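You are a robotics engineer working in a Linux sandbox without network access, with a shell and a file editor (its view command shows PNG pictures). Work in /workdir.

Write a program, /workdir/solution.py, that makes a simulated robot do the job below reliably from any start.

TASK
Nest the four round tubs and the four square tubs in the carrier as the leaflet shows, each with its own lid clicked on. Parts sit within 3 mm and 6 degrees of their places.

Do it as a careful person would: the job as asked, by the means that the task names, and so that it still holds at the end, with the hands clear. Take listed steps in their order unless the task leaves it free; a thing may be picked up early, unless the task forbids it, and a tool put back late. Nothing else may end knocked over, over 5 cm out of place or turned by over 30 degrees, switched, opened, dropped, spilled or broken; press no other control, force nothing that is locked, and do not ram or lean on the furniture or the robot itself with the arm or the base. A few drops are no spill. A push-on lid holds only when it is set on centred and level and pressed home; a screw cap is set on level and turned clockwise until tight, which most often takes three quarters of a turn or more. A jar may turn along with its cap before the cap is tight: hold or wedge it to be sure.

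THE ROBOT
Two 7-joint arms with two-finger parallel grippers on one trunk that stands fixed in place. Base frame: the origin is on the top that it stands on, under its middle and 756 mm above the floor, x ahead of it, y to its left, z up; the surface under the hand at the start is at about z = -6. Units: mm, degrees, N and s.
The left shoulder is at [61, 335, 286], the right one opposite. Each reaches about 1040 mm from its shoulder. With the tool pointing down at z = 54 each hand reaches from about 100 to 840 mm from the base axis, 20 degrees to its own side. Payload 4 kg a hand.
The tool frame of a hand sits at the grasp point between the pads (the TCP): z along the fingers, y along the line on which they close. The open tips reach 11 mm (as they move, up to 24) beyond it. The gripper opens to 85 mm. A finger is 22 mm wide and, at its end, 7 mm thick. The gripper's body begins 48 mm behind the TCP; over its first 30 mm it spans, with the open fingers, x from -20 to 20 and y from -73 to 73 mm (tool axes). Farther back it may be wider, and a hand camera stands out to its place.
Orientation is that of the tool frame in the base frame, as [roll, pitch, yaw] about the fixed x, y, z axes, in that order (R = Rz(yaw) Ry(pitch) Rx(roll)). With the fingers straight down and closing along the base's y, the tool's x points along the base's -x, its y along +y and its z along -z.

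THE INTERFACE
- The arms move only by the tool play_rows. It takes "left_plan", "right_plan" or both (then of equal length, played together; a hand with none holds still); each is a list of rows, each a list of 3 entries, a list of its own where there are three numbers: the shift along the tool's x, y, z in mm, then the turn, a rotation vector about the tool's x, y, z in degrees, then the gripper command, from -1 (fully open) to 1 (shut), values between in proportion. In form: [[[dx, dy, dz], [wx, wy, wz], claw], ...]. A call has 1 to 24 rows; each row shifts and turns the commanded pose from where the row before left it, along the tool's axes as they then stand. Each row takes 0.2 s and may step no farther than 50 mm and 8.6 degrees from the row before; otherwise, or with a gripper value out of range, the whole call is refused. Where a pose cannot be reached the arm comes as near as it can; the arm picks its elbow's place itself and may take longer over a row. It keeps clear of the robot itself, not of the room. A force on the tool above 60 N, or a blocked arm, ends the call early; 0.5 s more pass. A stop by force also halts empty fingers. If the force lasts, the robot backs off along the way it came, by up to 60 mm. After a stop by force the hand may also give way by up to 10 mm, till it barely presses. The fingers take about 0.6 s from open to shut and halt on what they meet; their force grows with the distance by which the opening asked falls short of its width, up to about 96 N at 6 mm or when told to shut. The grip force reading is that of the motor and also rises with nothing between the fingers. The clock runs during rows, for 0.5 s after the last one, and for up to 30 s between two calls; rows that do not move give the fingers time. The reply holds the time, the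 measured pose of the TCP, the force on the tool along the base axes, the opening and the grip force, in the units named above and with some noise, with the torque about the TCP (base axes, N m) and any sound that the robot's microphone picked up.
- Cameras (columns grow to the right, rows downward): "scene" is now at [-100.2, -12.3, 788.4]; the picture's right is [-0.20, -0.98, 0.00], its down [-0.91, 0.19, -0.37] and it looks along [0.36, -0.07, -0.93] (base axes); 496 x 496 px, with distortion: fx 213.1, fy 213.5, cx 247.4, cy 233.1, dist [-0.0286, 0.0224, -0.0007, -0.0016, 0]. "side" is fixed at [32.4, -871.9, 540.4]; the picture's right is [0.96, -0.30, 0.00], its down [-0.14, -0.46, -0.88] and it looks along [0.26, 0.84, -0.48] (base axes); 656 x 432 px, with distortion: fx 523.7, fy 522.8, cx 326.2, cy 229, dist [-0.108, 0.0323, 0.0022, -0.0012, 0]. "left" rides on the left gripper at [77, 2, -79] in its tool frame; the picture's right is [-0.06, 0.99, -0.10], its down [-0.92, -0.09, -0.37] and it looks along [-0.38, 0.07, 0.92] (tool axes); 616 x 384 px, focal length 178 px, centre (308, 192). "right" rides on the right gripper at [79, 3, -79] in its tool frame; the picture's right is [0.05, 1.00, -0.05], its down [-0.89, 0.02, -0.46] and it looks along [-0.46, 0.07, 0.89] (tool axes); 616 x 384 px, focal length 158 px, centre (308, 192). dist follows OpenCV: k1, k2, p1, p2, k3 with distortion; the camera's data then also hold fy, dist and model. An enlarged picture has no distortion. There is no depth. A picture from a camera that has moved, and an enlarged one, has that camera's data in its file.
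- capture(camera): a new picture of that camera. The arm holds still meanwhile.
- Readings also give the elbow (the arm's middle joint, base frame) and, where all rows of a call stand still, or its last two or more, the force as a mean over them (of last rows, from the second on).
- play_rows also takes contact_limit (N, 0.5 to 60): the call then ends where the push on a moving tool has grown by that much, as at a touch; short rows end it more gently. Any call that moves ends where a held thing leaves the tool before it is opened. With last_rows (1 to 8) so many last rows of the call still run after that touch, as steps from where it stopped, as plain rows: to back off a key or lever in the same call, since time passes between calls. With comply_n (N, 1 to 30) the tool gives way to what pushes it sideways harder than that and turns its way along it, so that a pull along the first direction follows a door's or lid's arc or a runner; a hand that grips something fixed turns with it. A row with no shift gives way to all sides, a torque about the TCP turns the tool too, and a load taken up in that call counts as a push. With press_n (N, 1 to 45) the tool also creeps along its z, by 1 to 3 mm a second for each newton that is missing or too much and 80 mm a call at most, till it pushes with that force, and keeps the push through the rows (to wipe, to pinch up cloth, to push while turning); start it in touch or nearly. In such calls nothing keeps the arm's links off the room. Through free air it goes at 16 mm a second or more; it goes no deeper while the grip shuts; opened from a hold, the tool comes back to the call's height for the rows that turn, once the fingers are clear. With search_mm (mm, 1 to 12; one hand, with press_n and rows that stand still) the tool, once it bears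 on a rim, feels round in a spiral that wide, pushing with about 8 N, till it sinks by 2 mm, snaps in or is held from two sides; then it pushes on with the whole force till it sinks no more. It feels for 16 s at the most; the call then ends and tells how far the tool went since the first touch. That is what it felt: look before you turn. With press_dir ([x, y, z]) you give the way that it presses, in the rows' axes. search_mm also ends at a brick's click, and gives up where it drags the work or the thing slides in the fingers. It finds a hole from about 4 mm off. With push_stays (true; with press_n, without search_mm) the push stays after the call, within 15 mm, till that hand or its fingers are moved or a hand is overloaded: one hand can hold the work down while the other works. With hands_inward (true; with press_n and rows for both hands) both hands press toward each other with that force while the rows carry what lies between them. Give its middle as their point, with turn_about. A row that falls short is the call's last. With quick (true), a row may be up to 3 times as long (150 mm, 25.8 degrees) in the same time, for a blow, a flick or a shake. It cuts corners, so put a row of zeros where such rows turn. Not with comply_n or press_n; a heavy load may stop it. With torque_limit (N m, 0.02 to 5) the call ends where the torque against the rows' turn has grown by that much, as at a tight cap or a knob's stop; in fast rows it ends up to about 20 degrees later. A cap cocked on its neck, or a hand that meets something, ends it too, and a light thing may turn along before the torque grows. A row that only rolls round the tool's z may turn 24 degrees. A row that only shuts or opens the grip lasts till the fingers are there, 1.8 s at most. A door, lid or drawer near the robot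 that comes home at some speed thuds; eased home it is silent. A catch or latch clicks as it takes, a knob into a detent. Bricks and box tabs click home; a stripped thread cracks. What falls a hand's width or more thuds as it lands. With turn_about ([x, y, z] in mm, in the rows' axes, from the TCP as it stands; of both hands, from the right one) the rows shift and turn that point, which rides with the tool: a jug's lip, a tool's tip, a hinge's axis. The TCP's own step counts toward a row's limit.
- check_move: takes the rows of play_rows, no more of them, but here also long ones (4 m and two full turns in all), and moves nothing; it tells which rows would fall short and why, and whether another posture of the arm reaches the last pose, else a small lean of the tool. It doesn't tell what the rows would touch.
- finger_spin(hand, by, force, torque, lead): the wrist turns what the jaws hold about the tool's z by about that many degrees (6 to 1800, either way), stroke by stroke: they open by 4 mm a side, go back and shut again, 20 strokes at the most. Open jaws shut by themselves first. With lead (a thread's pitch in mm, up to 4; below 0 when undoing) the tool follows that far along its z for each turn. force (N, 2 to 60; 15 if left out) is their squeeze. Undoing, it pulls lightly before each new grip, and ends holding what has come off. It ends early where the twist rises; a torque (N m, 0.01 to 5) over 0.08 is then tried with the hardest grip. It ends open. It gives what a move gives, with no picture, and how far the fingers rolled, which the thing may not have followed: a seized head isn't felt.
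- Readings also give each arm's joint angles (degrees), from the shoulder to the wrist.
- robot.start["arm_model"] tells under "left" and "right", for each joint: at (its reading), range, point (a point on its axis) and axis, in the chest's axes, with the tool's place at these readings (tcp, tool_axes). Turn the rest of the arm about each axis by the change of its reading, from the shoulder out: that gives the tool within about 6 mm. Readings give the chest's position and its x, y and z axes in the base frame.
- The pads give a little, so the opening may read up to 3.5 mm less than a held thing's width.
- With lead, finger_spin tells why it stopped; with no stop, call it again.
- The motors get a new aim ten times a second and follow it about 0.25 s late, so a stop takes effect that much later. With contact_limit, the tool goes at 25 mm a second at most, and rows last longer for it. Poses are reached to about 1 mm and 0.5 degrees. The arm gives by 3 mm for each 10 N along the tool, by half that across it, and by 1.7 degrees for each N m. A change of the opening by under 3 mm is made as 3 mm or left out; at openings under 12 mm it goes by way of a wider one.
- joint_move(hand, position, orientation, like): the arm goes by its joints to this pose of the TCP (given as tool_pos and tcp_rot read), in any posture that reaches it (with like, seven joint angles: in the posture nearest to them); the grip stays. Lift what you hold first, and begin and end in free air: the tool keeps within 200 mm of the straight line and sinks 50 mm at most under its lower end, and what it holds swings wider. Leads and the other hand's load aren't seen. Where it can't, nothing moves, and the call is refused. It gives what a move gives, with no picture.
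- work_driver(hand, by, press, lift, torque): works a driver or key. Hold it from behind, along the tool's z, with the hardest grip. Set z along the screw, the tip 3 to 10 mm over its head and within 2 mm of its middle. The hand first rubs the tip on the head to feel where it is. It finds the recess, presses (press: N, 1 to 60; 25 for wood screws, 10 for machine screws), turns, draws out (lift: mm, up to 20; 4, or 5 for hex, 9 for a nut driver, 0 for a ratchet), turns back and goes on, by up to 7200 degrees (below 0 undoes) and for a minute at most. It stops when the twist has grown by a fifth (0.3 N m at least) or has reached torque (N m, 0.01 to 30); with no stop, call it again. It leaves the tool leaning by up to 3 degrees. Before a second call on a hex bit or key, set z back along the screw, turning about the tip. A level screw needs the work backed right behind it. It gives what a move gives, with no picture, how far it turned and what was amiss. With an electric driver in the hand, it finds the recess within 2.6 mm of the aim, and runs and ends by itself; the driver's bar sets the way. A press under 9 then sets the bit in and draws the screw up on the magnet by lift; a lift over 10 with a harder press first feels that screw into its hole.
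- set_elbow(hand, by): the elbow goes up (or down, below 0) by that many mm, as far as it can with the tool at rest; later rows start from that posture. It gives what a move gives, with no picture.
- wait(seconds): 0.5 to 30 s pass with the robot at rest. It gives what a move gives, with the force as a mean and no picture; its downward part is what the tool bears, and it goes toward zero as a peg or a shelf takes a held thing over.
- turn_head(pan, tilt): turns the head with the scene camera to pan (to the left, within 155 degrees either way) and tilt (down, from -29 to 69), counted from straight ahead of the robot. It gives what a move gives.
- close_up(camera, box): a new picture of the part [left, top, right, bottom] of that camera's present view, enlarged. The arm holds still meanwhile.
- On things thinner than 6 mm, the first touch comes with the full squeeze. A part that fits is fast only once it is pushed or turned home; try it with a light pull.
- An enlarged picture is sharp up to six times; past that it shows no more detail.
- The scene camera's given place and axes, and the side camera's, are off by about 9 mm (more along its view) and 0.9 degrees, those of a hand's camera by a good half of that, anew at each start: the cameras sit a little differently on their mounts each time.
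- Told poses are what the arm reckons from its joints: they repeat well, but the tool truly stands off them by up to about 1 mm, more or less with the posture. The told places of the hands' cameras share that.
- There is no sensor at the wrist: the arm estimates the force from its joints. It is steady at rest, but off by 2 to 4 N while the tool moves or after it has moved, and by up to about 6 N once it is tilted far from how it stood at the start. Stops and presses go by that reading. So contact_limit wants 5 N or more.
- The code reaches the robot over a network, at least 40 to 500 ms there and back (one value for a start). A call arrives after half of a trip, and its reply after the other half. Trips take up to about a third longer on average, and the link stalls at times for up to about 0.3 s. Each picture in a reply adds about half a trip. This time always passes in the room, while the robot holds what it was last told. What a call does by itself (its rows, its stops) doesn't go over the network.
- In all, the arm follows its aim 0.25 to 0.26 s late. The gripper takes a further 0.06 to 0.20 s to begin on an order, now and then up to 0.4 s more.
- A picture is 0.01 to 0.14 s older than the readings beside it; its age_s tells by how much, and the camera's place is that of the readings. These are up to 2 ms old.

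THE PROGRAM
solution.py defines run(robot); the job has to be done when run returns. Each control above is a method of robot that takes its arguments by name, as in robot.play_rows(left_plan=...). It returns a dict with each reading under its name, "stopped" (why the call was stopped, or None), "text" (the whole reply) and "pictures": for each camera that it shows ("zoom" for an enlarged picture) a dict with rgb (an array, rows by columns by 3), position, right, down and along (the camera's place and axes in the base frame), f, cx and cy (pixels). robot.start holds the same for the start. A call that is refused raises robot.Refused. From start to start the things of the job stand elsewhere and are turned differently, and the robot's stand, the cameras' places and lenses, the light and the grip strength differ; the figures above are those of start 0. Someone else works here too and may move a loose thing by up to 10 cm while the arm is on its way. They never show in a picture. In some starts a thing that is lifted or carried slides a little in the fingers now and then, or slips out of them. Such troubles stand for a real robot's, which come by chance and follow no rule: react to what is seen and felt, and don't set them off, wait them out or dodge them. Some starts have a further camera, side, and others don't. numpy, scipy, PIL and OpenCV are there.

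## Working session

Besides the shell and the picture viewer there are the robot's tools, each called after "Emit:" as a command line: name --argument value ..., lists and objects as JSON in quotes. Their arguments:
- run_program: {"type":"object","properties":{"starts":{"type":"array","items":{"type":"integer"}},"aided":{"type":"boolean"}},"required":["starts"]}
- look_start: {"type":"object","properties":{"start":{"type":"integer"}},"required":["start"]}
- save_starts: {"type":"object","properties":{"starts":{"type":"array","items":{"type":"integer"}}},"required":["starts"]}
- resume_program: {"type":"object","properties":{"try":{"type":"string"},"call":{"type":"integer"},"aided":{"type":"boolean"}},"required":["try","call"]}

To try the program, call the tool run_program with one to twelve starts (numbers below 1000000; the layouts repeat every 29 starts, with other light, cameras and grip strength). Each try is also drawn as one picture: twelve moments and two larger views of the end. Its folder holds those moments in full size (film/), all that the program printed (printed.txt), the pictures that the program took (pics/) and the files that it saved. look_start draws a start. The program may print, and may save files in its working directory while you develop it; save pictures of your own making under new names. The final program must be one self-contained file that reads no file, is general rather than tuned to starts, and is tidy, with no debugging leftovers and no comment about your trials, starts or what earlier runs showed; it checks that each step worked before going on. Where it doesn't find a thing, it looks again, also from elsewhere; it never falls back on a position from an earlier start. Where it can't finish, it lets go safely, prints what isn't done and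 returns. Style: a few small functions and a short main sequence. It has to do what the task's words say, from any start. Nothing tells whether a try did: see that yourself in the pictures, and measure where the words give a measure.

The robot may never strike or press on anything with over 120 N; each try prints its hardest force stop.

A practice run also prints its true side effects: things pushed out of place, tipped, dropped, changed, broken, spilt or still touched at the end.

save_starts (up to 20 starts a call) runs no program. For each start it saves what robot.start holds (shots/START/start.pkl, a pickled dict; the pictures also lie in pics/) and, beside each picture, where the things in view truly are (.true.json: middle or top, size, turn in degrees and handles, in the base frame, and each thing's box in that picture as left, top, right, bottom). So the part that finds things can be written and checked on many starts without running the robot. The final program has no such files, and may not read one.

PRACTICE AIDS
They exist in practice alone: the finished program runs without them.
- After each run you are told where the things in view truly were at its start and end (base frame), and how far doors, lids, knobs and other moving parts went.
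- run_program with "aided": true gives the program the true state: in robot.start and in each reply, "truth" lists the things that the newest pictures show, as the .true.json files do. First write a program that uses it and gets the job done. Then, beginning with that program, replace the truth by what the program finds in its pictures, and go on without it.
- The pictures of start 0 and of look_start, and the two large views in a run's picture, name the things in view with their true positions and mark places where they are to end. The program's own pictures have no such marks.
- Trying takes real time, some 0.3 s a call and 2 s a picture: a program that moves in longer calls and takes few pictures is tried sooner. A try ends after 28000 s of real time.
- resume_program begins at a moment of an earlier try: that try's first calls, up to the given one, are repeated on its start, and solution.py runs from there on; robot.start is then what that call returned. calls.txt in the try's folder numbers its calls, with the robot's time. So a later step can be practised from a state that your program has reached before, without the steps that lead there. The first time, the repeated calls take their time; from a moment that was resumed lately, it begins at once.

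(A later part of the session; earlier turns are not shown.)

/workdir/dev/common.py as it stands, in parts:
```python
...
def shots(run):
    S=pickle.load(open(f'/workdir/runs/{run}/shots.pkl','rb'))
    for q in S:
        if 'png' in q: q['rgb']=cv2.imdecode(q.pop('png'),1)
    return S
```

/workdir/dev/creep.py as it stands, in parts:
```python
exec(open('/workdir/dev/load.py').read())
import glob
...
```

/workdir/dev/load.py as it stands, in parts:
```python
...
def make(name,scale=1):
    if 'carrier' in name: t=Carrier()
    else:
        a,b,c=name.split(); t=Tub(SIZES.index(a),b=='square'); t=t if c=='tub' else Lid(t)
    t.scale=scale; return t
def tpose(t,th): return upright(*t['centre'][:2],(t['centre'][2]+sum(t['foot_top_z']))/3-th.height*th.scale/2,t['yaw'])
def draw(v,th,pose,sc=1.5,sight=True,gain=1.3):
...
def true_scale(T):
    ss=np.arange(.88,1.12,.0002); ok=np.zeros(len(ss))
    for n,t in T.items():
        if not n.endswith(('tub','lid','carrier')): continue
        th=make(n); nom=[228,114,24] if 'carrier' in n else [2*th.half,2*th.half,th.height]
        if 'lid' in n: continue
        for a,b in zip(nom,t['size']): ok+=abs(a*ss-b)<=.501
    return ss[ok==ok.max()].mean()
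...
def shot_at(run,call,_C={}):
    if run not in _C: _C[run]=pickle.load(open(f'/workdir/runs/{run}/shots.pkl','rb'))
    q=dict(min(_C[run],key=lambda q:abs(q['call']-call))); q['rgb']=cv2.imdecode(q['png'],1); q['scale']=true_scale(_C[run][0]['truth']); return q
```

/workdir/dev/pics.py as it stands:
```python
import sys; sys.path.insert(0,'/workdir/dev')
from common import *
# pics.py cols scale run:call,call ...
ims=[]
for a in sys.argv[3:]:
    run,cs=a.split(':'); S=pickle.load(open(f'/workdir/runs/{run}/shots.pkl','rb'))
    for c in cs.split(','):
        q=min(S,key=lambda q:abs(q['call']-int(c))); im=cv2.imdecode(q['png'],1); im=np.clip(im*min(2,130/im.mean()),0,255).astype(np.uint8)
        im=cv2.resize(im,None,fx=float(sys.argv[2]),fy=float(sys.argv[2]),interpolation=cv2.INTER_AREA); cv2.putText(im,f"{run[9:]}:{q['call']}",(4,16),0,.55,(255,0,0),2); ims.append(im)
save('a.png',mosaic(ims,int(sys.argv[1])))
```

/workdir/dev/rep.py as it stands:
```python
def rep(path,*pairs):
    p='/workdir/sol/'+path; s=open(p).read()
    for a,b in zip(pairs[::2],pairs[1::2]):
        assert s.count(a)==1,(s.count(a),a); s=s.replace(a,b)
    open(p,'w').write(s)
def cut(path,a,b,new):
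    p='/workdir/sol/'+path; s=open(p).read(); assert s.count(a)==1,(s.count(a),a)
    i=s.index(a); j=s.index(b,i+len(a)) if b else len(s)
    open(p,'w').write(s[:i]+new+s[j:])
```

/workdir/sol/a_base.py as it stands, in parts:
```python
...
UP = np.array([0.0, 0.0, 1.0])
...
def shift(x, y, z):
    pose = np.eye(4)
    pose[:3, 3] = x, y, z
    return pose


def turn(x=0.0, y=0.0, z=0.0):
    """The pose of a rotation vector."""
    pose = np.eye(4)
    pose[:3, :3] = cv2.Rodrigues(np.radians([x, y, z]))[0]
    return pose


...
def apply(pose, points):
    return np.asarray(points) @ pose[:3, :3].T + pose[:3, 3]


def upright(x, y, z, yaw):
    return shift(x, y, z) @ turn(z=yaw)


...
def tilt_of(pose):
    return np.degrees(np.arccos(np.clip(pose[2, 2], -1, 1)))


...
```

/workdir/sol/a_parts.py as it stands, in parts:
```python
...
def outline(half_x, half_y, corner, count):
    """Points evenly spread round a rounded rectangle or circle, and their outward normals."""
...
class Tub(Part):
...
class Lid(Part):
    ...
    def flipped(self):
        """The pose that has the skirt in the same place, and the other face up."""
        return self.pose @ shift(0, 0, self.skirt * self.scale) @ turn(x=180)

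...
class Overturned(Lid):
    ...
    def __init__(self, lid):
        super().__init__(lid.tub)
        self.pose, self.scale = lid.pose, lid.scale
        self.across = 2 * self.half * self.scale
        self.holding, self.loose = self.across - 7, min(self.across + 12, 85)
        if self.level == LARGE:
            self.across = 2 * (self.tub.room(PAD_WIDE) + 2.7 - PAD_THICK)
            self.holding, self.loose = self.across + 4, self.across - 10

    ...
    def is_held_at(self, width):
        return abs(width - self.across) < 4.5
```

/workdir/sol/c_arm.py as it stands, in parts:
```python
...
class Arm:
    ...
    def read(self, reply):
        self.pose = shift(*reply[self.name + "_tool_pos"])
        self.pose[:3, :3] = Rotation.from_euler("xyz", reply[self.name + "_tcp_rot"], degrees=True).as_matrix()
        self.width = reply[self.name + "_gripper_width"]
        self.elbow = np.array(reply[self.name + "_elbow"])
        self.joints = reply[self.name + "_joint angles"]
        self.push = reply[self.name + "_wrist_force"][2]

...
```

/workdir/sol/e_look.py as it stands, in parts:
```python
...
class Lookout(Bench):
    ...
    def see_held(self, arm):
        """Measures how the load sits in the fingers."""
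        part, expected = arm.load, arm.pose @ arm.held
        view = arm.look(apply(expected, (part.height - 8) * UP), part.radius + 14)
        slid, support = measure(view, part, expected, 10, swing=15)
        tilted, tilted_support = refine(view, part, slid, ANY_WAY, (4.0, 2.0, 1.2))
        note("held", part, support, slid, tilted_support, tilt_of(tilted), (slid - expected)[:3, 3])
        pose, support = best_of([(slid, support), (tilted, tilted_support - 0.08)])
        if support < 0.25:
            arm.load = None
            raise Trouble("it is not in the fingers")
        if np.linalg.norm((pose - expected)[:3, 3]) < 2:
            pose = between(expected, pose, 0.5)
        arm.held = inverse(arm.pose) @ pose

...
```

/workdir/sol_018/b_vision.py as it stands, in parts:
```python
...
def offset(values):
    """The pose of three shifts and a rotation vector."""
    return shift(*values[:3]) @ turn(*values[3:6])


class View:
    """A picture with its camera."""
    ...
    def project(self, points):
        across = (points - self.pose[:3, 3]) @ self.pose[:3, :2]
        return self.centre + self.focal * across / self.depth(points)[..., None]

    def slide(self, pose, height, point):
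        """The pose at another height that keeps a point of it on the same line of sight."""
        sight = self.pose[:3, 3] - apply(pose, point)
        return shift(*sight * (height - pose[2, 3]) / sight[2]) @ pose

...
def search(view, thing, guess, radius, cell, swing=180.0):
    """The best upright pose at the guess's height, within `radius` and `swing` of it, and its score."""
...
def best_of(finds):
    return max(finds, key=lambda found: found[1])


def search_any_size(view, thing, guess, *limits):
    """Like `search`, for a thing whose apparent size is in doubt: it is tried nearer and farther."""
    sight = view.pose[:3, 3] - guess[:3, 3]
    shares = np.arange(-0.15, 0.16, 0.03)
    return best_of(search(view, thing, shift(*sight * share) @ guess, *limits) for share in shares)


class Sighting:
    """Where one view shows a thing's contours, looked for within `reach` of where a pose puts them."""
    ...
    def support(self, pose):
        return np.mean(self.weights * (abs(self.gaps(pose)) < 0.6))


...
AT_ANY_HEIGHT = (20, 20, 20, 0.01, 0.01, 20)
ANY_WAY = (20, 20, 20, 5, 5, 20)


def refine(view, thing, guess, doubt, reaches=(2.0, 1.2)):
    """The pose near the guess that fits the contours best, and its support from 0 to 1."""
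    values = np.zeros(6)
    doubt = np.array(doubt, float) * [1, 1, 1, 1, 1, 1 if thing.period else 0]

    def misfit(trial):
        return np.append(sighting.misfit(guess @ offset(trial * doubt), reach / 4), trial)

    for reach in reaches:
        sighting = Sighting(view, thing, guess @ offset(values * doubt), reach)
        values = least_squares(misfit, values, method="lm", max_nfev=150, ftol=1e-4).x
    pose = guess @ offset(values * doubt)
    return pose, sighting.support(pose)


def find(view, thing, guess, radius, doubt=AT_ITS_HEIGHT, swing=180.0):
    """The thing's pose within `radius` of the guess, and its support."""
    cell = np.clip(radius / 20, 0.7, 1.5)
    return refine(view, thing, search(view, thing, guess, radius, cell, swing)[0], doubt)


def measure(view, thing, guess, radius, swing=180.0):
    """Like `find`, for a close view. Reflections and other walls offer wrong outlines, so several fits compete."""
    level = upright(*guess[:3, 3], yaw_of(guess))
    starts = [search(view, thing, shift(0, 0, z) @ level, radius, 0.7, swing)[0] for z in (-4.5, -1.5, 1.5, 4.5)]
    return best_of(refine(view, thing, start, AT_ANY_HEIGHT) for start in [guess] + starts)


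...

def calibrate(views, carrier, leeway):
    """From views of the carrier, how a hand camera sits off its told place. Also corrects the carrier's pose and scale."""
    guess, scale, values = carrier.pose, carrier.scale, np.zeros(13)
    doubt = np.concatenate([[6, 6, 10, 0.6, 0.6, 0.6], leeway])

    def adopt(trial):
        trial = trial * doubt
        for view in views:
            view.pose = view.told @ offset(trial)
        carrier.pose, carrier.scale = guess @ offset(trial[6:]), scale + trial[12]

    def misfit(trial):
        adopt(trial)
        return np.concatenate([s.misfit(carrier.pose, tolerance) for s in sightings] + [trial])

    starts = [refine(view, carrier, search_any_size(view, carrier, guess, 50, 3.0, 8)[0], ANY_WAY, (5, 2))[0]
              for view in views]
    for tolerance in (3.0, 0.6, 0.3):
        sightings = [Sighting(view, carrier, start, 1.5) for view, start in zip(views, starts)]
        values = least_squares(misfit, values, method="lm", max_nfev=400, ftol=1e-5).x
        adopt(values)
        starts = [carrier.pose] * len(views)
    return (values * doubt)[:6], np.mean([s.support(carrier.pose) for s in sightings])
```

Emit:
run_program --starts '[14,11,1,18,25]' --aided true

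```text
start 14: the program ran to its end; ended at 455 s after 269 calls; force stops 0; side effects: nest round medium lid was dropped, not set down; picture: runs/021_start14/film.png
truly, at the start (base frame, mm): tub carrier middle [284.0, 139.0, 11.0], turned -23.0 degrees; tiny round tub middle [359.0, 11.0, 32.0], turned -112.0 degrees; small round tub middle [202.0, -172.0, 41.0], turned 179.0 degrees; medium round tub middle [339.0, -178.0, 50.0], turned -52.0 degrees; large round tub middle [433.0, -176.0, 59.0], turned -150.0 degrees; tiny square tub middle [397.0, 374.0, 32.0], turned -109.0 degrees; small square tub middle [325.0, 589.0, 41.0], turned -83.0 degrees; medium square tub middle [412.0, 573.0, 50.0], turned -69.0 degrees; large square tub middle [538.0, 543.0, 59.0], turned 31.0 degrees; tiny round lid middle [338.0, 398.0, 30.0], turned -117.0 degrees; small round lid middle [203.0, -100.0, 30.0], turned -4.0 degrees; medium round lid middle [398.0, 455.0, 30.0], turned 140.0 degrees; large round lid middle [525.0, 405.0, 30.0], turned -101.0 degrees; tiny square lid middle [236.0, -19.0, 30.0], turned -22.0 degrees; small square lid middle [319.0, 503.0, 30.0], turned -41.0 degrees; medium square lid middle [302.0, -74.0, 30.0], turned -95.0 degrees
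truly, at the end (base frame, mm): tub carrier middle [284.0, 139.0, 11.0], turned -23.0 degrees; tiny round tub middle [359.0, 11.0, 32.0], turned -112.0 degrees; small round tub middle [202.0, -172.0, 41.0], turned 179.0 degrees; medium round tub middle [339.0, -178.0, 50.0], turned -52.0 degrees; large round tub middle [433.0, -176.0, 59.0], turned -150.0 degrees; tiny square tub middle [397.0, 374.0, 32.0], turned -109.0 degrees; small square tub middle [325.0, 589.0, 41.0], turned -83.0 degrees; medium square tub middle [412.0, 573.0, 50.0], turned -69.0 degrees; large square tub middle [538.0, 543.0, 59.0], turned 31.0 degrees; tiny round lid middle [-45.0, -291.0, 10.0], turned -85.0 degrees; small round lid middle [200.0, -98.0, 30.0], turned -4.0 degrees; medium round lid middle [513.0, 430.0, 38.0], turned -165.0 degrees; large round lid middle [523.0, 404.0, 30.0], turned -101.0 degrees; tiny square lid middle [210.0, 157.0, 25.0], turned 9.0 degrees; small square lid middle [238.0, -83.0, 34.0], turned -161.0 degrees; medium square lid middle [319.0, -50.0, 30.0], turned -96.0 degrees
large round lid skirt w 69.6 65.2
  held [0.4 0.2 4.9] 0 w 14.4
  TROUBLE the fingers find no hold
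! 128 r [] ['heard: thud']
tiny square lid 143:z26t37
! 160 l [] ['heard: thud']
tiny round lid 172:z31t0 197:z11t180
! 212 l [] ['heard: thud']
small square lid 227:z35t10
small round lid something is in the right hand
! 246 l [] ['heard: thud']
medium round lid 258:z39t15
large round lid something is in the left hand'
real 438 cpu 9 pics 43

start 11: the program crashed; ended at 292 s after 143 calls; force stops 0; side effects: the hand isn't clear of nest square medium lid; nest round large lid was dropped, not set down; picture: runs/021_start11/film.png
truly, at the start (base frame, mm): tub carrier middle [348.0, 14.0, 8.0], turned -90.0 degrees; tiny round tub middle [312.0, 440.0, 30.0], turned 117.0 degrees; small round tub middle [445.0, -173.0, 39.0], turned -76.0 degrees; medium round tub middle [365.0, -175.0, 48.0], turned 140.0 degrees; large round tub middle [243.0, 237.0, 57.0], turned 46.0 degrees; tiny square tub middle [357.0, -374.0, 30.0], turned 102.0 degrees; small square tub middle [418.0, 233.0, 39.0], turned -61.0 degrees; medium square tub middle [330.0, 242.0, 48.0], turned 1.0 degrees; large square tub middle [244.0, -194.0, 57.0], turned -15.0 degrees; tiny round lid middle [440.0, -343.0, 27.0], turned 44.0 degrees; small round lid middle [452.0, -259.0, 27.0], turned 155.0 degrees; medium round lid middle [343.0, 331.0, 27.0], turned 1.0 degrees; large round lid middle [226.0, -323.0, 27.0], turned 156.0 degrees; tiny square lid middle [412.0, 435.0, 27.0], turned -99.0 degrees; small square lid middle [429.0, 334.0, 27.0], turned -122.0 degrees; medium square lid middle [348.0, -292.0, 27.0], turned -173.0 degrees
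truly, at the end (base frame, mm): tub carrier middle [348.0, 14.0, 8.0], turned -90.0 degrees; tiny round tub middle [312.0, 440.0, 30.0], turned 117.0 degrees; small round tub middle [445.0, -173.0, 39.0], turned -76.0 degrees; medium round tub middle [369.0, -176.0, 48.0], turned 145.0 degrees; large round tub middle [243.0, 237.0, 57.0], turned 46.0 degrees; tiny square tub middle [357.0, -374.0, 30.0], turned 102.0 degrees; small square tub middle [418.0, 233.0, 39.0], turned -61.0 degrees; medium square tub middle [330.0, 242.0, 48.0], turned 1.0 degrees; large square tub middle [244.0, -194.0, 57.0], turned -15.0 degrees; tiny round lid middle [440.0, -343.0, 27.0], turned 44.0 degrees; small round lid middle [452.0, -259.0, 27.0], turned 155.0 degrees; medium round lid middle [343.0, 331.0, 27.0], turned 1.0 degrees; large round lid middle [323.0, -45.0, 29.0], turned -109.0 degrees; tiny square lid middle [377.0, -20.0, 20.0], turned -119.0 degrees; small square lid middle [429.0, 334.0, 27.0], turned -122.0 degrees; medium square lid middle [349.0, -292.0, 27.0], turned -173.0 degrees
  TROUBLE the fingers find no hold
! 91 r ['travel'] ['heard: thud']
medium square lid skirt w 72.4 71.7
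  held [ 0.1 -0.6  0.1] 0 w 14.8
! 140 l [] ['heard: thud']
Traceback (most recent call last):
  File "solution.py", line 1575, in run
    try: _run(_R)
         ~~~~^^^^
  File "solution.py", line 1516, in run
    arm.look(); t=_R.truth[name]; c=np.array(t['centre']); arm,pose=J.viewpoint(c+(hh>200)*rng.normal(0,60,3),J.table+hh); J.go(arm,pose)
                                                                                                                           ~~~~^^^^^^^^^^
  File "solution.py", line 926, in go
    self.make_room(arm, [goal])
    ~~~~~~~~~~~~~~^^^^^^^^^^^^^
  File "solution.py", line 911, in make_room
    reach = np.concatenate([np.linspace(a[:2, 3], b[:2, 3], 6) for a, b in zip([arm.pose] + poses, poses)])
                                                                                ^^^^^^^^
AttributeError: 'NoneType' object has no attribute 'pose'

END 198.6z17 116.2z-55 245.3z14 262.6z-41 260.2z12 343.6z-26 373.3z9 421.6z-10 185.5z17a-15 283.0z14 251.6z-41a7 282.3z12a29 383.1z-26a-32 333.7z9a12 35.5z-17a-29
real 279 cpu 8 pics 19
Traceback (most recent call last):
  File "solution.py", line 1575, in run
    try: _run(_R)
         ~~~~^^^^
  File "solution.py", line 1516, in run
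    arm.look(); t=_R.truth[name]; c=np.array(t['centre']); arm,pose=J.viewpoint(c+(hh>200)*rng.normal(0,60,3),J.table+hh); J.go(arm,pose)
                                                                                                                           ~~~~^^^^^^^^^^
  File "solution.py", line 926, in go
    self.make_room(arm, [goal])
    ~~~~~~~~~~~~~~^^^^^^^^^^^^^
  File "solution.py", line 911, in make_room
    reach = np.concatenate([np.linspace(a[:2, 3], b[:2, 3], 6) for a, b in zip([arm.pose] + poses, poses)])
                                                                                ^^^^^^^^
AttributeError: 'NoneType' object has no attribute 'pose'

start 1: the program ran to its end; ended at 735 s after 389 calls; force stops 0; side effects: nest round small lid was dropped, not set down; picture: runs/021_start1/film.png
truly, at the start (base frame, mm): tub carrier middle [325.0, 194.0, 6.0], turned 90.0 degrees; tiny round tub middle [362.0, -187.0, 28.0], turned -143.0 degrees; small round tub middle [395.0, 17.0, 38.0], turned -126.0 degrees; medium round tub middle [291.0, 8.0, 48.0], turned -68.0 degrees; large round tub middle [193.0, -10.0, 58.0], turned -52.0 degrees; tiny square tub middle [467.0, 665.0, 28.0], turned 154.0 degrees; small square tub middle [483.0, 477.0, 38.0], turned -123.0 degrees; medium square tub middle [376.0, 469.0, 48.0], turned -131.0 degrees; large square tub middle [269.0, 473.0, 58.0], turned -4.0 degrees; tiny round lid middle [375.0, 669.0, 25.0], turned 90.0 degrees; small round lid middle [474.0, 584.0, 25.0], turned 63.0 degrees; medium round lid middle [295.0, -100.0, 25.0], turned 104.0 degrees; large round lid middle [172.0, -119.0, 25.0], turned 61.0 degrees; tiny square lid middle [288.0, -213.0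, 25.0], turned 34.0 degrees; small square lid middle [387.0, -112.0, 25.0], turned -171.0 degrees; medium square lid middle [377.0, 581.0, 25.0], turned 177.0 degrees
truly, at the end (base frame, mm): tub carrier middle [325.0, 194.0, 6.0], turned 90.0 degrees; tiny round tub middle [362.0, -187.0, 28.0], turned -143.0 degrees; small round tub middle [395.0, 17.0, 38.0], turned -126.0 degrees; medium round tub middle [291.0, 8.0, 48.0], turned -68.0 degrees; large round tub middle [193.0, -10.0, 58.0], turned -52.0 degrees; tiny square tub middle [467.0, 665.0, 28.0], turned 154.0 degrees; small square tub middle [483.0, 477.0, 38.0], turned -123.0 degrees; medium square tub middle [376.0, 468.0, 48.0], turned -131.0 degrees; large square tub middle [269.0, 473.0, 58.0], turned -4.0 degrees; tiny round lid middle [384.0, 559.0, 42.0], turned 172.0 degrees; small round lid middle [422.0, 518.0, 31.0], turned -1.0 degrees; medium round lid middle [328.0, -126.0, 25.0], turned -143.0 degrees; large round lid middle [409.0, 126.0, 21.0], turned 104.0 degrees; tiny square lid middle [441.0, 189.0, 5.0], turned 153.0 degrees; small square lid middle [309.0, 243.0, 24.0], turned 146.0 degrees; medium square lid middle [377.0, 580.0, 25.0], turned 178.0 degrees
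large round lid skirt w 79.2 74.7
  held [ 0.   1.  -0.6] 0 w 16.0
medium square lid skirt w 80.0 79.4
  held [ 0.7 -0.6 -1.1] 0 w 16.4
! 159 r [] ['heard: thud']
! 187 l [] ['heard: thud']
! 211 l [] ['heard: thud']
tiny square lid 171:z32t0 199:z17t0 223:z12t180
tiny round lid 247:z49t16
! 267 r [] ['heard: thud']
small square lid 282:z31t24
small round lid 307:z38t9
medium square lid something is in the left hand'
medium round lid 336:z32t0 358:z32t0
large round lid 389:z28t21
real 681 cpu 10 pics 64

start 18: the program ran to its end; ended at 517 s after 304 calls; force stops 0; side effects: nest square small lid is still touched; nest round tiny lid was dropped, not set down; picture: runs/021_start18/film.png
truly, at the start (base frame, mm): tub carrier middle [374.0, 220.0, 4.0], turned 76.0 degrees; tiny round tub middle [217.0, -11.0, 27.0], turned 164.0 degrees; small round tub middle [193.0, -167.0, 37.0], turned -146.0 degrees; medium round tub middle [273.0, -201.0, 46.0], turned 176.0 degrees; large round tub middle [368.0, -214.0, 55.0], turned -46.0 degrees; tiny square tub middle [413.0, 388.0, 27.0], turned -98.0 degrees; small square tub middle [370.0, 597.0, 37.0], turned -134.0 degrees; medium square tub middle [448.0, 561.0, 46.0], turned -131.0 degrees; large square tub middle [544.0, 523.0, 55.0], turned -140.0 degrees; tiny round lid middle [343.0, -10.0, 25.0], turned -147.0 degrees; small round lid middle [199.0, -71.0, 25.0], turned -8.0 degrees; medium round lid middle [422.0, 465.0, 25.0], turned 32.0 degrees; large round lid middle [428.0, -78.0, 25.0], turned -44.0 degrees; tiny square lid middle [311.0, 419.0, 25.0], turned 49.0 degrees; small square lid middle [330.0, 526.0, 25.0], turned -118.0 degrees; medium square lid middle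 [321.0, -91.0, 25.0], turned 58.0 degrees
truly, at the end (base frame, mm): tub carrier middle [374.0, 220.0, 4.0], turned 76.0 degrees; tiny round tub middle [217.0, -1.0, 27.0], turned 179.0 degrees; small round tub middle [193.0, -167.0, 37.0], turned -146.0 degrees; medium round tub middle [273.0, -201.0, 46.0], turned 176.0 degrees; large round tub middle [368.0, -214.0, 55.0], turned -46.0 degrees; tiny square tub middle [413.0, 388.0, 27.0], turned -98.0 degrees; small square tub middle [370.0, 597.0, 37.0], turned -134.0 degrees; medium square tub middle [448.0, 561.0, 46.0], turned -131.0 degrees; large square tub middle [544.0, 523.0, 55.0], turned -140.0 degrees; tiny round lid middle [369.0, 183.0, 16.0], turned -136.0 degrees; small round lid middle [221.0, -50.0, 25.0], turned -4.0 degrees; medium round lid middle [392.0, 191.0, 30.0], turned -69.0 degrees; large round lid middle [425.0, -88.0, 25.0], turned -47.0 degrees; tiny square lid middle [282.0, -43.0, 25.0], turned -57.0 degrees; small square lid middle [404.0, -100.0, 39.0], turned 154.0 degrees; medium square lid middle [383.0, -120.0, 44.0], turned 20.0 degrees
large round lid skirt w 72.9 68.9
  held [ 0.1 -0.   1.1] 1 w 14.7
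medium round lid skirt w 70.3 74.2
  held [-0.3 -1.2  0. ] 0 w 14.7
! 156 l [] ['heard: thud']
tiny square lid 171:z33t180
! 183 r [] ['heard: thud']
tiny round lid 198:z24t24
! 210 l [] ['heard: thud']
small square lid 225:z46t8
small round lid 247:z33t180
medium square lid 269:z49t28
medium round lid 293:z38t6
large round lid something is in the right hand
real 535 cpu 9 pics 49

start 25: the program ran to its end; ended at 756 s after 343 calls; force stops 0; side effects: nest square small lid was dropped, not set down; picture: runs/021_start25/film.png
truly, at the start (base frame, mm): tub carrier middle [263.0, -60.0, 3.0], turned 2.0 degrees; tiny round tub middle [218.0, -411.0, 24.0], turned 175.0 degrees; small round tub middle [233.0, -241.0, 33.0], turned -61.0 degrees; medium round tub middle [320.0, 131.0, 43.0], turned -166.0 degrees; large round tub middle [416.0, 151.0, 52.0], turned -59.0 degrees; tiny square tub middle [236.0, 330.0, 24.0], turned -167.0 degrees; small square tub middle [212.0, 153.0, 33.0], turned 3.0 degrees; medium square tub middle [337.0, -254.0, 43.0], turned -101.0 degrees; large square tub middle [445.0, -243.0, 52.0], turned 145.0 degrees; tiny round lid middle [318.0, 343.0, 22.0], turned -96.0 degrees; small round lid middle [247.0, -335.0, 22.0], turned -175.0 degrees; medium round lid middle [328.0, -342.0, 22.0], turned -131.0 degrees; large round lid middle [432.0, -361.0, 22.0], turned 116.0 degrees; tiny square lid middle [321.0, -434.0, 22.0], turned 145.0 degrees; small square lid middle [206.0, 242.0, 22.0], turned -2.0 degrees; medium square lid middle [311.0, 224.0, 22.0], turned -154.0 degrees
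truly, at the end (base frame, mm): tub carrier middle [263.0, -60.0, 3.0], turned 2.0 degrees; tiny round tub middle [214.0, -414.0, 24.0], turned 175.0 degrees; small round tub middle [233.0, -241.0, 33.0], turned -61.0 degrees; medium round tub middle [320.0, 131.0, 43.0], turned -166.0 degrees; large round tub middle [416.0, 151.0, 52.0], turned -59.0 degrees; tiny square tub middle [236.0, 330.0, 24.0], turned -167.0 degrees; small square tub middle [212.0, 153.0, 33.0], turned 3.0 degrees; medium square tub middle [338.0, -253.0, 43.0], turned -101.0 degrees; large square tub middle [445.0, -243.0, 52.0], turned 145.0 degrees; tiny round lid middle [252.0, -426.0, 25.0], turned 82.0 degrees; small round lid middle [265.0, -372.0, 32.0], turned 163.0 degrees; medium round lid middle [521.0, -360.0, 13.0], turned -78.0 degrees; large round lid middle [444.0, -365.0, 31.0], turned -146.0 degrees; tiny square lid middle [232.0, -361.0, 22.0], turned 91.0 degrees; small square lid middle [420.0, -412.0, 25.0], turned 39.0 degrees; medium square lid middle [253.0, -331.0, 36.0], turned 100.0 degrees
large round lid skirt w 69.6 65.3
  held [-0.1 -0.1  1.3] 1 w 14.8
medium round lid skirt w 67.6 71.1
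  held [-0.4  0.3  1.8] 0 w 14.8
! 167 r [] ['heard: thud']
tiny square lid 179:z30t0 out of reach
tiny round lid 209:z35t15
small square lid 235:z35t10
! 249 l [] ['heard: thud']
small round lid 265:z40t21
! 278 r [] ['heard: thud']
medium square lid 291:z44t24
medium round lid 314:z25t27
large round lid 343:z39t12
real 746 cpu 9 pics 54
```

```bash
cd /workdir; grep -B3 "jaws<loosen<grasp" runs/021_start1[14]/moves.txt | cut -d' ' -f1,3,4,8 | cut -c1-100; python3 dev/pics.py 4 0.6 021_start14:143,197,227,258 021_start1:223,247,282,389 021_start18:198,269,247,293 021_start25:209,265,291,314
```

```text
runs/021_start11/moves.txt-82 r line<settle<grasp<pass_on<flip w56.8
runs/021_start11/moves.txt-83 r line<settle<grasp<pass_on<flip w56.8
runs/021_start11/moves.txt-84 r jaws<grasp<pass_on<flip w70.9
runs/021_start11/moves.txt:85 r jaws<loosen<grasp<pass_on<flip w56.8
--
runs/021_start14/moves.txt-105 r line<lower<feel_down<lower_freely<grasp<take<flip w25.9
runs/021_start14/moves.txt-106 r line<lower<feel_down<lower_freely<grasp<take<flip w25.9
runs/021_start14/moves.txt-107 r jaws<grasp<take<flip w6.4
runs/021_start14/moves.txt:108 r jaws<loosen<grasp<take<flip w26.4
```

View /workdir/view/a.png

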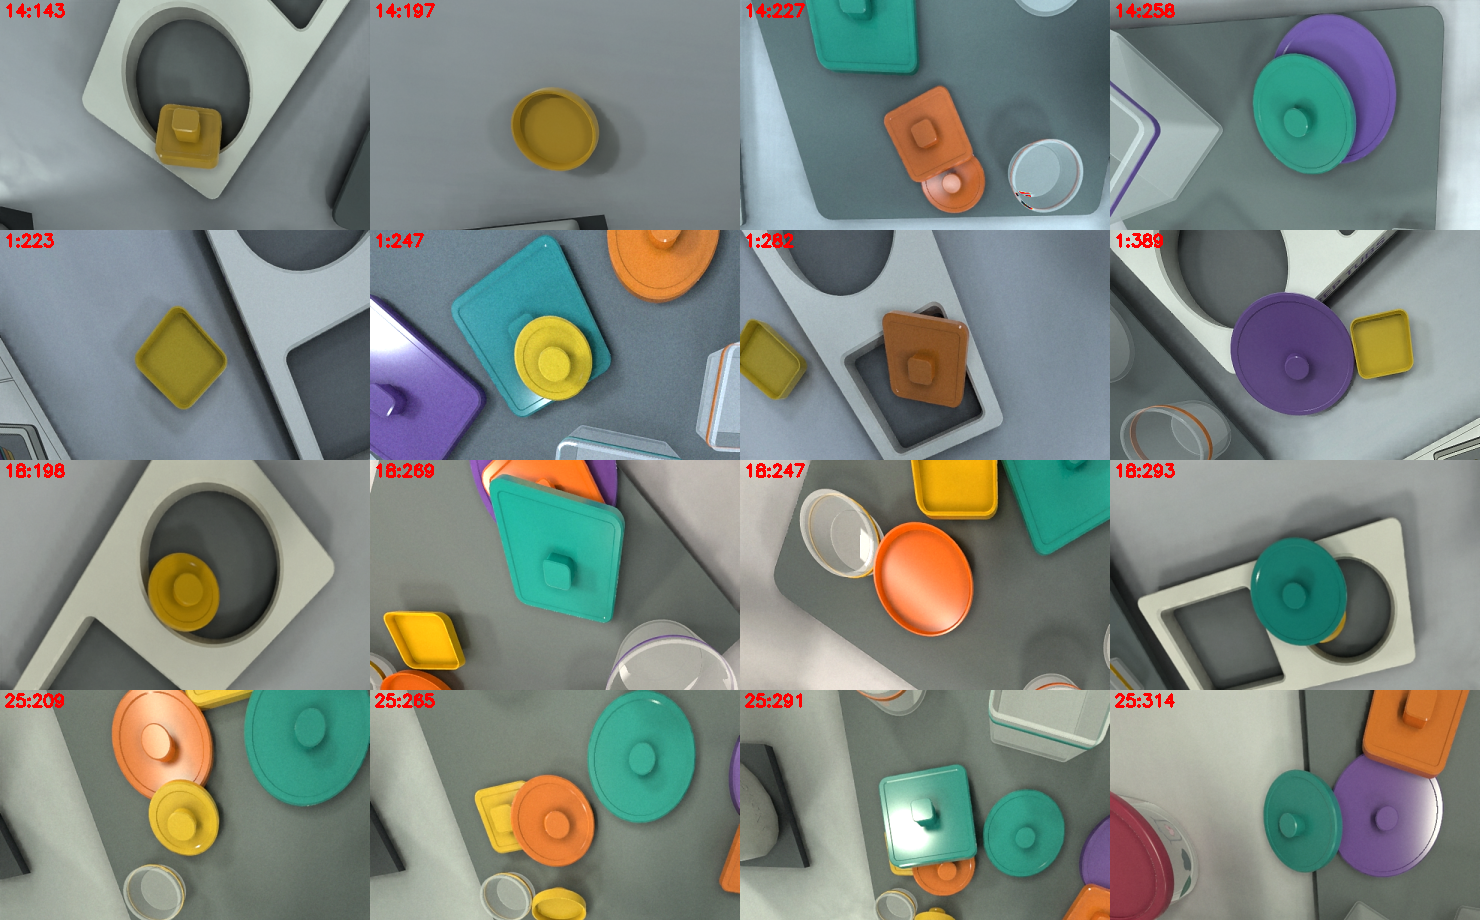

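```bash
cd /workdir && PYTHONPATH=dev python3 - <<'E'
from rep import *
cut('b_vision.py','''def refine(view, thing, guess''','''def find(view''','''def refine(views, thing, guess, doubt, reaches=(2.0, 1.2)):
    """The pose near the guess that fits the contours best, and its support from 0 to 1."""
    values = np.zeros(6)
    doubt = np.array(doubt, float) * [1, 1, 1, 1, 1, 1 if thing.period else 0]

    def misfit(trial):
        return np.concatenate([s.misfit(guess @ offset(trial * doubt), reach / 4) for s in sightings] + [trial])

    for reach in reaches:
        sightings = [Sighting(view, thing, guess @ offset(values * doubt), reach) for view in views]
        values = least_squares(misfit, values, method="lm", max_nfev=150, ftol=1e-4).x
    pose = guess @ offset(values * doubt)
    return pose, np.mean([s.support(pose) for s in sightings])


''')
rep('b_vision.py','return refine(view, thing, search(','return refine([view], thing, search(','best_of(refine(view, thing, start','best_of(refine([view], thing, start','[refine(view, carrier,','[refine([view], carrier,',
'''ANY_WAY = (20, 20, 20, 5, 5, 20)
''','''ABOUT_LEVEL = (20, 20, 20, 5, 5, 20)
ANY_WAY = (20, 20, 20, 20, 20, 20)
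''','''8)[0], ANY_WAY, (5, 2))''','''8)[0], ABOUT_LEVEL, (5, 2))''',
'''def calibrate(views''','''def find_fallen(views, lid, guess, radius):
    """Like `find`, for a lid that may lie aslant on other things. It takes two views to tell which way it slants."""
    level = search_any_size(views[0], lid, guess, radius, 2.5)[0]
    starts = [level @ turn(*slant) for slant in [np.zeros(3), *25 * outline(1, 1, 1, 6)[1]]]
    starts = [refine(views[:1], lid, start, ANY_WAY, (7.0, 4.0, 2.0))[0] for start in starts]
    return best_of(refine(views, lid, start, ANY_WAY, (5.0, 2.0, 1.2)) for start in starts)


def calibrate(views''')
rep('e_look.py','refine(view, part, slid, ANY_WAY,','refine([view], part, slid, ABOUT_LEVEL,')
rep('a_parts.py','self.across - 7, min','self.across - 14, min','return abs(width - self.across) < 4.5','return width > self.across - 7')
E
dev/build.sh; cat dev/load.py | head -40
cat > dev/fallen.py <<'E'
exec(open('/workdir/dev/load.py').read())
import glob,time
for d in sorted(glob.glob('/workdir/runs/021*')):
    S={q['call']:q for q in pickle.load(open(d+'/shots.pkl','rb'))}; calls=sorted(S); T0=S[calls[3]]['truth']; sc=true_scale(T0); table=T0['tub carrier']['foot_top_z'][0]
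    V=lambda q:View({**q,'rgb':cv2.imdecode(q['png'],1)},q['error'])
    for l in open(d+'/printed.txt'):
        for n in re.findall(r'(\d+):z',l):
            name=' '.join(l.split()[:3]); i=calls.index(int(n)); vs=[V(S[c]) for c in calls[i-2:i+1]]; t=S[int(n)]['truth'][name]; lid=make(name,sc); c=np.array(t['centre'])
            def err(p):
                lid.pose=p; q=lid.flipped() if t['tilt']>90 else p
                return f"{np.round(apply(q,UP*10.85*sc)-c).astype(int)} t{tilt_of(q):.0f}"
            t0=time.time(); st=apply(vs[0].pose,[0,0,1]); st=vs[0].slide(shift(*st),table+21,np.zeros(3))
            p,s=find_fallen(vs[:1],lid,st,200); p2,s2=find_fallen(vs[1:],lid,upright(*c[:2]+10,table+25,0),35)
            print(d[-2:],n,name[:9],f"t{t['tilt']} | over {s:.2f} {err(p)} | close {s2:.2f} {err(p2)} {time.time()-t0:.1f}s")
E
python3 dev/fallen.py
```

```text
1526 solution.py
import sys,glob; sys.path.insert(0,'/workdir/dev')
from common import *
for _f in sorted(glob.glob('/workdir/sol/*.py')): exec(compile(open(_f).read(),_f,'exec'))
np.set_printoptions(precision=2,suppress=True,linewidth=200)
def make(name,scale=1):
    if 'carrier' in name: t=Carrier()
    else:
        a,b,c=name.split(); t=Tub(SIZES.index(a),b=='square'); t=t if c=='tub' else Lid(t)
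    t.scale=scale; return t
def tpose(t,th): return upright(*t['centre'][:2],(t['centre'][2]+sum(t['foot_top_z']))/3-th.height*th.scale/2,t['yaw'])
def draw(v,th,pose,sc=1.5,sight=True,gain=1.3):
    im=cv2.resize(np.clip(v.rgb*gain,0,255).astype(np.uint8),None,fx=sc,fy=sc,interpolation=cv2.INTER_CUBIC)
    s=Sighting(v,th,pose,1.5)
    for p,q,w in zip(v.project(apply(pose,s.points*th.scale)),s.pixels,s.weights):
        if abs(p).max()<5000:
            cv2.circle(im,tuple((p*sc).astype(int)),1 if sc>1 else 0,(255,0,0),-1)
            if w>.1 and sight: cv2.circle(im,tuple((q*sc).astype(int)),0,(0,255,0),-1)
    return im
def geofit(ALL,keys,its=3):
  for it in range(its):
    SS=[Sighting(v,C,C.pose,1.5) for v,C in ALL]
    def f(x):
        G.update(zip(keys,x)); out=[]
        for s in SS:
            s.points=np.concatenate([c.points for c in s.thing.contours_from(s.view,s.thing.pose,120)]); out.append(s.misfit(s.thing.pose,.3))
        return np.concatenate(out)
    r=least_squares(f,[G[k] for k in keys]); f(r.x); print(keys,r.x,np.mean([s.support(s.thing.pose) for s in SS]))
def true_scale(T):
    ss=np.arange(.88,1.12,.0002); ok=np.zeros(len(ss))
    for n,t in T.items():
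        if not n.endswith(('tub','lid','carrier')): continue
        th=make(n); nom=[228,114,24] if 'carrier' in n else [2*th.half,2*th.half,th.height]
        if 'lid' in n: continue
        for a,b in zip(nom,t['size']): ok+=abs(a*ss-b)<=.501
    return ss[ok==ok.max()].mean()
def hovers(starts=(0,2,5,6,10,13,24)):
    cal=pickle.load(open('/tmp/cal.pkl','rb')); out=[]
    for st in starts:
        S=shots(f'009_start{st}')[2:]; T=S[0]['truth']; s=true_scale(truth(st)); cy=T['tub carrier']['centre'][1]
        for i,h in enumerate(('left','right')):
t1 171 tiny squa t0 | over 0.88 [2 0 0] t6 | close 0.92 [1 0 3] t0 0.6s
t1 199 tiny squa t0 | over 0.84 [ 2 -1  6] t2 | close 0.82 [1 0 4] t9 0.6s
t1 223 tiny squa t180 | over 0.89 [2 1 0] t173 | close 0.88 [1 0 4] t175 0.6s
t1 247 tiny roun t16 | over 0.89 [ -3  -3 -11] t18 | close 0.93 [0 1 0] t18 0.6s
t1 282 small squ t24 | over 0.76 [0 1 3] t27 | close 0.83 [0 1 1] t24 0.6s
t1 307 small rou t9 | over 0.65 [ 1  1 -1] t9 | close 0.90 [1 1 1] t11 0.6s
t1 336 medium ro t0 | over 0.79 [ 1 -2 -1] t3 | close 0.81 [ 0 -1  1] t0 0.5s
t1 358 medium ro t0 | over 0.60 [ 1  0 11] t13 | close 0.81 [1 0 1] t1 0.6s
t1 389 large rou t21 | over 0.54 [ 1 -1 -4] t19 | close 0.69 [1 0 0] t21 0.6s
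14 143 tiny squa t37 | over 0.51 [122 233  23] t26 | close 0.84 [-1  0  0] t39 0.7s
14 172 tiny roun t0 | over 0.90 [-3 -1 -1] t30 | close 0.89 [ 0 -2  1] t17 0.5s
14 197 tiny roun t180 | over 0.89 [ 0  2 -4] t177 | close 0.87 [ 2 -1  1] t151 0.5s
14 227 small squ t10 | over 0.67 [-2  0  3] t10 | close 0.88 [ 0 -1  1] t11 0.6s
14 258 medium ro t15 | over 0.75 [1 0 1] t16 | close 0.76 [ 0 -1  1] t16 0.5s
18 171 tiny squa t180 | over 0.40 [73 44 51] t112 | close 0.89 [ 0 -1  3] t175 0.6s
18 198 tiny roun t24 | over 0.87 [-1 -1 -1] t35 | close 0.84 [0 0 0] t23 0.6s
18 225 small squ t8 | over 0.91 [ 0 -3 -3] t11 | close 0.88 [1 0 0] t8 0.6s
18 247 small rou t180 | over 0.33 [191 -37  12] t163 | close 0.85 [-1  0  2] t175 0.6s
18 269 medium sq t28 | over 0.73 [-1 -1 -2] t31 | close 0.79 [0 0 0] t29 0.7s
18 293 medium ro t6 | over 0.77 [-2  1 -4] t13 | close 0.82 [0 0 0] t8 0.6s
25 179 tiny squa t0 | over 0.64 [0 2 6] t24 | close 0.84 [0 0 3] t5 0.7s
25 209 tiny roun t15 | over 0.86 [0 1 3] t21 | close 0.89 [-1  0  1] t17 0.5s
25 235 small squ t10 | over 0.85 [-2  1  3] t3 | close 0.82 [-1  0  2] t11 0.7s
25 265 small rou t21 | over 0.31 [150 -50  -7] t10 | close 0.89 [-1  0  2] t23 0.6s
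25 291 medium sq t24 | over 0.65 [ 0  4 -8] t26 | close 0.68 [-1  1  0] t25 0.7s
25 314 medium ro t27 | over 0.78 [-9 -1 -1] t30 | close 0.79 [-1 -1  1] t29 0.6s
25 343 large rou t12 | over 0.62 [-2  4 -4] t17 | close 0.70 [0 1 0] t16 0.6s
```

```bash
cd /workdir && python3 - <<'E'
s=open('dev/fallen.py').read()
s=s.replace("p,s=find_fallen(vs[:1],lid,st,200); p2,s2=find_fallen(vs[1:],lid,upright(*c[:2]+10,table+25,0),35)",
"F=[find_fallen(vs[:1],lid,shift(x,y,0)@st,100) for x in(-100,100) for y in(-100,100)]; p,s=best_of(F); sib=Lid(Tub(lid.level,not lid.square)); sib.scale=sc; p2,s2=find_fallen(vs[1:],sib,upright(*c[:2]+10,table+25,0),35)").replace("close {s2:.2f} {err(p2)}","sib {s2:.2f} {np.sort([f[1] for f in F])} px{vs[0].project(c).round()}")
open('dev/fallen2.py','w').write(s)
E
python3 dev/fallen2.py
```

```text
t1 171 tiny squa t0 | over 0.88 [2 0 0] t6 | sib 0.34 [0.11 0.12 0.88 0.88] px[336. 170.] 1.3s
t1 199 tiny squa t0 | over 0.84 [ 2 -1  6] t2 | sib 0.30 [0.26 0.27 0.28 0.84] px[312. 158.] 1.3s
t1 223 tiny squa t180 | over 0.89 [2 1 0] t174 | sib 0.34 [0.24 0.26 0.89 0.89] px[269. 135.] 1.3s
t1 247 tiny roun t16 | over 0.89 [ -3  -3 -11] t18 | sib 0.33 [0.35 0.89 0.89 0.89] px[326. 186.] 1.3s
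t1 282 small squ t24 | over 0.76 [0 1 3] t27 | sib 0.25 [0.11 0.11 0.74 0.76] px[276. 141.] 1.4s
t1 307 small rou t9 | over 0.67 [-13  46 -94] t13 | sib 0.26 [0.07 0.15 0.31 0.67] px[374.  75.] 1.4s
t1 336 medium ro t0 | over 0.79 [ 1 -2 -1] t3 | sib 0.20 [0.08 0.1  0.79 0.79] px[348. 172.] 1.3s
t1 358 medium ro t0 | over 0.60 [ 1  0 11] t13 | sib 0.21 [0.08 0.24 0.49 0.6 ] px[308. 167.] 1.4s
t1 389 large rou t21 | over 0.54 [ 1 -1 -4] t19 | sib 0.15 [0.07 0.08 0.08 0.54] px[319. 103.] 1.4s
14 143 tiny squa t37 | over 0.83 [1 2 8] t44 | sib 0.23 [0.2  0.53 0.82 0.83] px[330.  74.] 1.5s
14 172 tiny roun t0 | over 0.90 [-3 -1 -1] t30 | sib 0.34 [0.16 0.24 0.31 0.9 ] px[259. 121.] 1.3s
14 197 tiny roun t180 | over 0.89 [ 0  2 -4] t177 | sib 0.34 [0.09 0.17 0.19 0.89] px[259. 147.] 1.3s
14 227 small squ t10 | over 0.74 [-396 -326 -185] t10 | sib 0.31 [0.17 0.2  0.67 0.74] px[350. 109.] 1.4s
14 258 medium ro t15 | over 0.76 [ 1 -1  1] t16 | sib 0.18 [0.09 0.1  0.76 0.76] px[336. 145.] 1.4s
18 171 tiny squa t180 | over 0.79 [ 4  4 14] t175 | sib 0.32 [0.07 0.42 0.5  0.79] px[404. 103.] 1.4s
18 198 tiny roun t24 | over 0.87 [-1 -1 -1] t35 | sib 0.31 [0.12 0.23 0.39 0.87] px[291.  68.] 1.4s
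18 225 small squ t8 | over 0.91 [ 0 -3 -3] t11 | sib 0.29 [0.24 0.73 0.91 0.91] px[347. 139.] 1.4s
18 247 small rou t180 | over 0.81 [-1  0  2] t174 | sib 0.27 [0.33 0.48 0.48 0.81] px[330. 129.] 1.4s
18 269 medium sq t28 | over 0.73 [-1 -1 -2] t31 | sib 0.24 [0.1  0.15 0.31 0.73] px[339. 124.] 1.8s
18 293 medium ro t6 | over 0.77 [-1 -2 -5] t22 | sib 0.20 [0.06 0.09 0.12 0.77] px[321. 145.] 1.5s
25 179 tiny squa t0 | over 0.64 [0 2 7] t24 | sib 0.29 [0.2  0.21 0.34 0.64] px[307. 139.] 1.6s
25 209 tiny roun t15 | over 0.86 [0 1 3] t21 | sib 0.33 [0.22 0.3  0.38 0.86] px[315. 109.] 1.5s
25 235 small squ t10 | over 0.85 [-2  1  3] t3 | sib 0.29 [0.26 0.37 0.47 0.85] px[296. 102.] 1.7s
25 265 small rou t21 | over 0.31 [150 -50  -7] t10 | sib 0.26 [0.06 0.13 0.2  0.31] px[320. 111.] 1.6s
25 291 medium sq t24 | over 0.66 [ 0  4 -8] t26 | sib 0.25 [0.13 0.15 0.25 0.66] px[312. 161.] 1.9s
25 314 medium ro t27 | over 0.78 [-9 -1 -1] t30 | sib 0.21 [0.08 0.38 0.78 0.78] px[295. 101.] 1.5s
25 343 large rou t12 | over 0.62 [-2  4 -4] t17 | sib 0.19 [0.07 0.17 0.61 0.62] px[272. 169.] 1.7s
```

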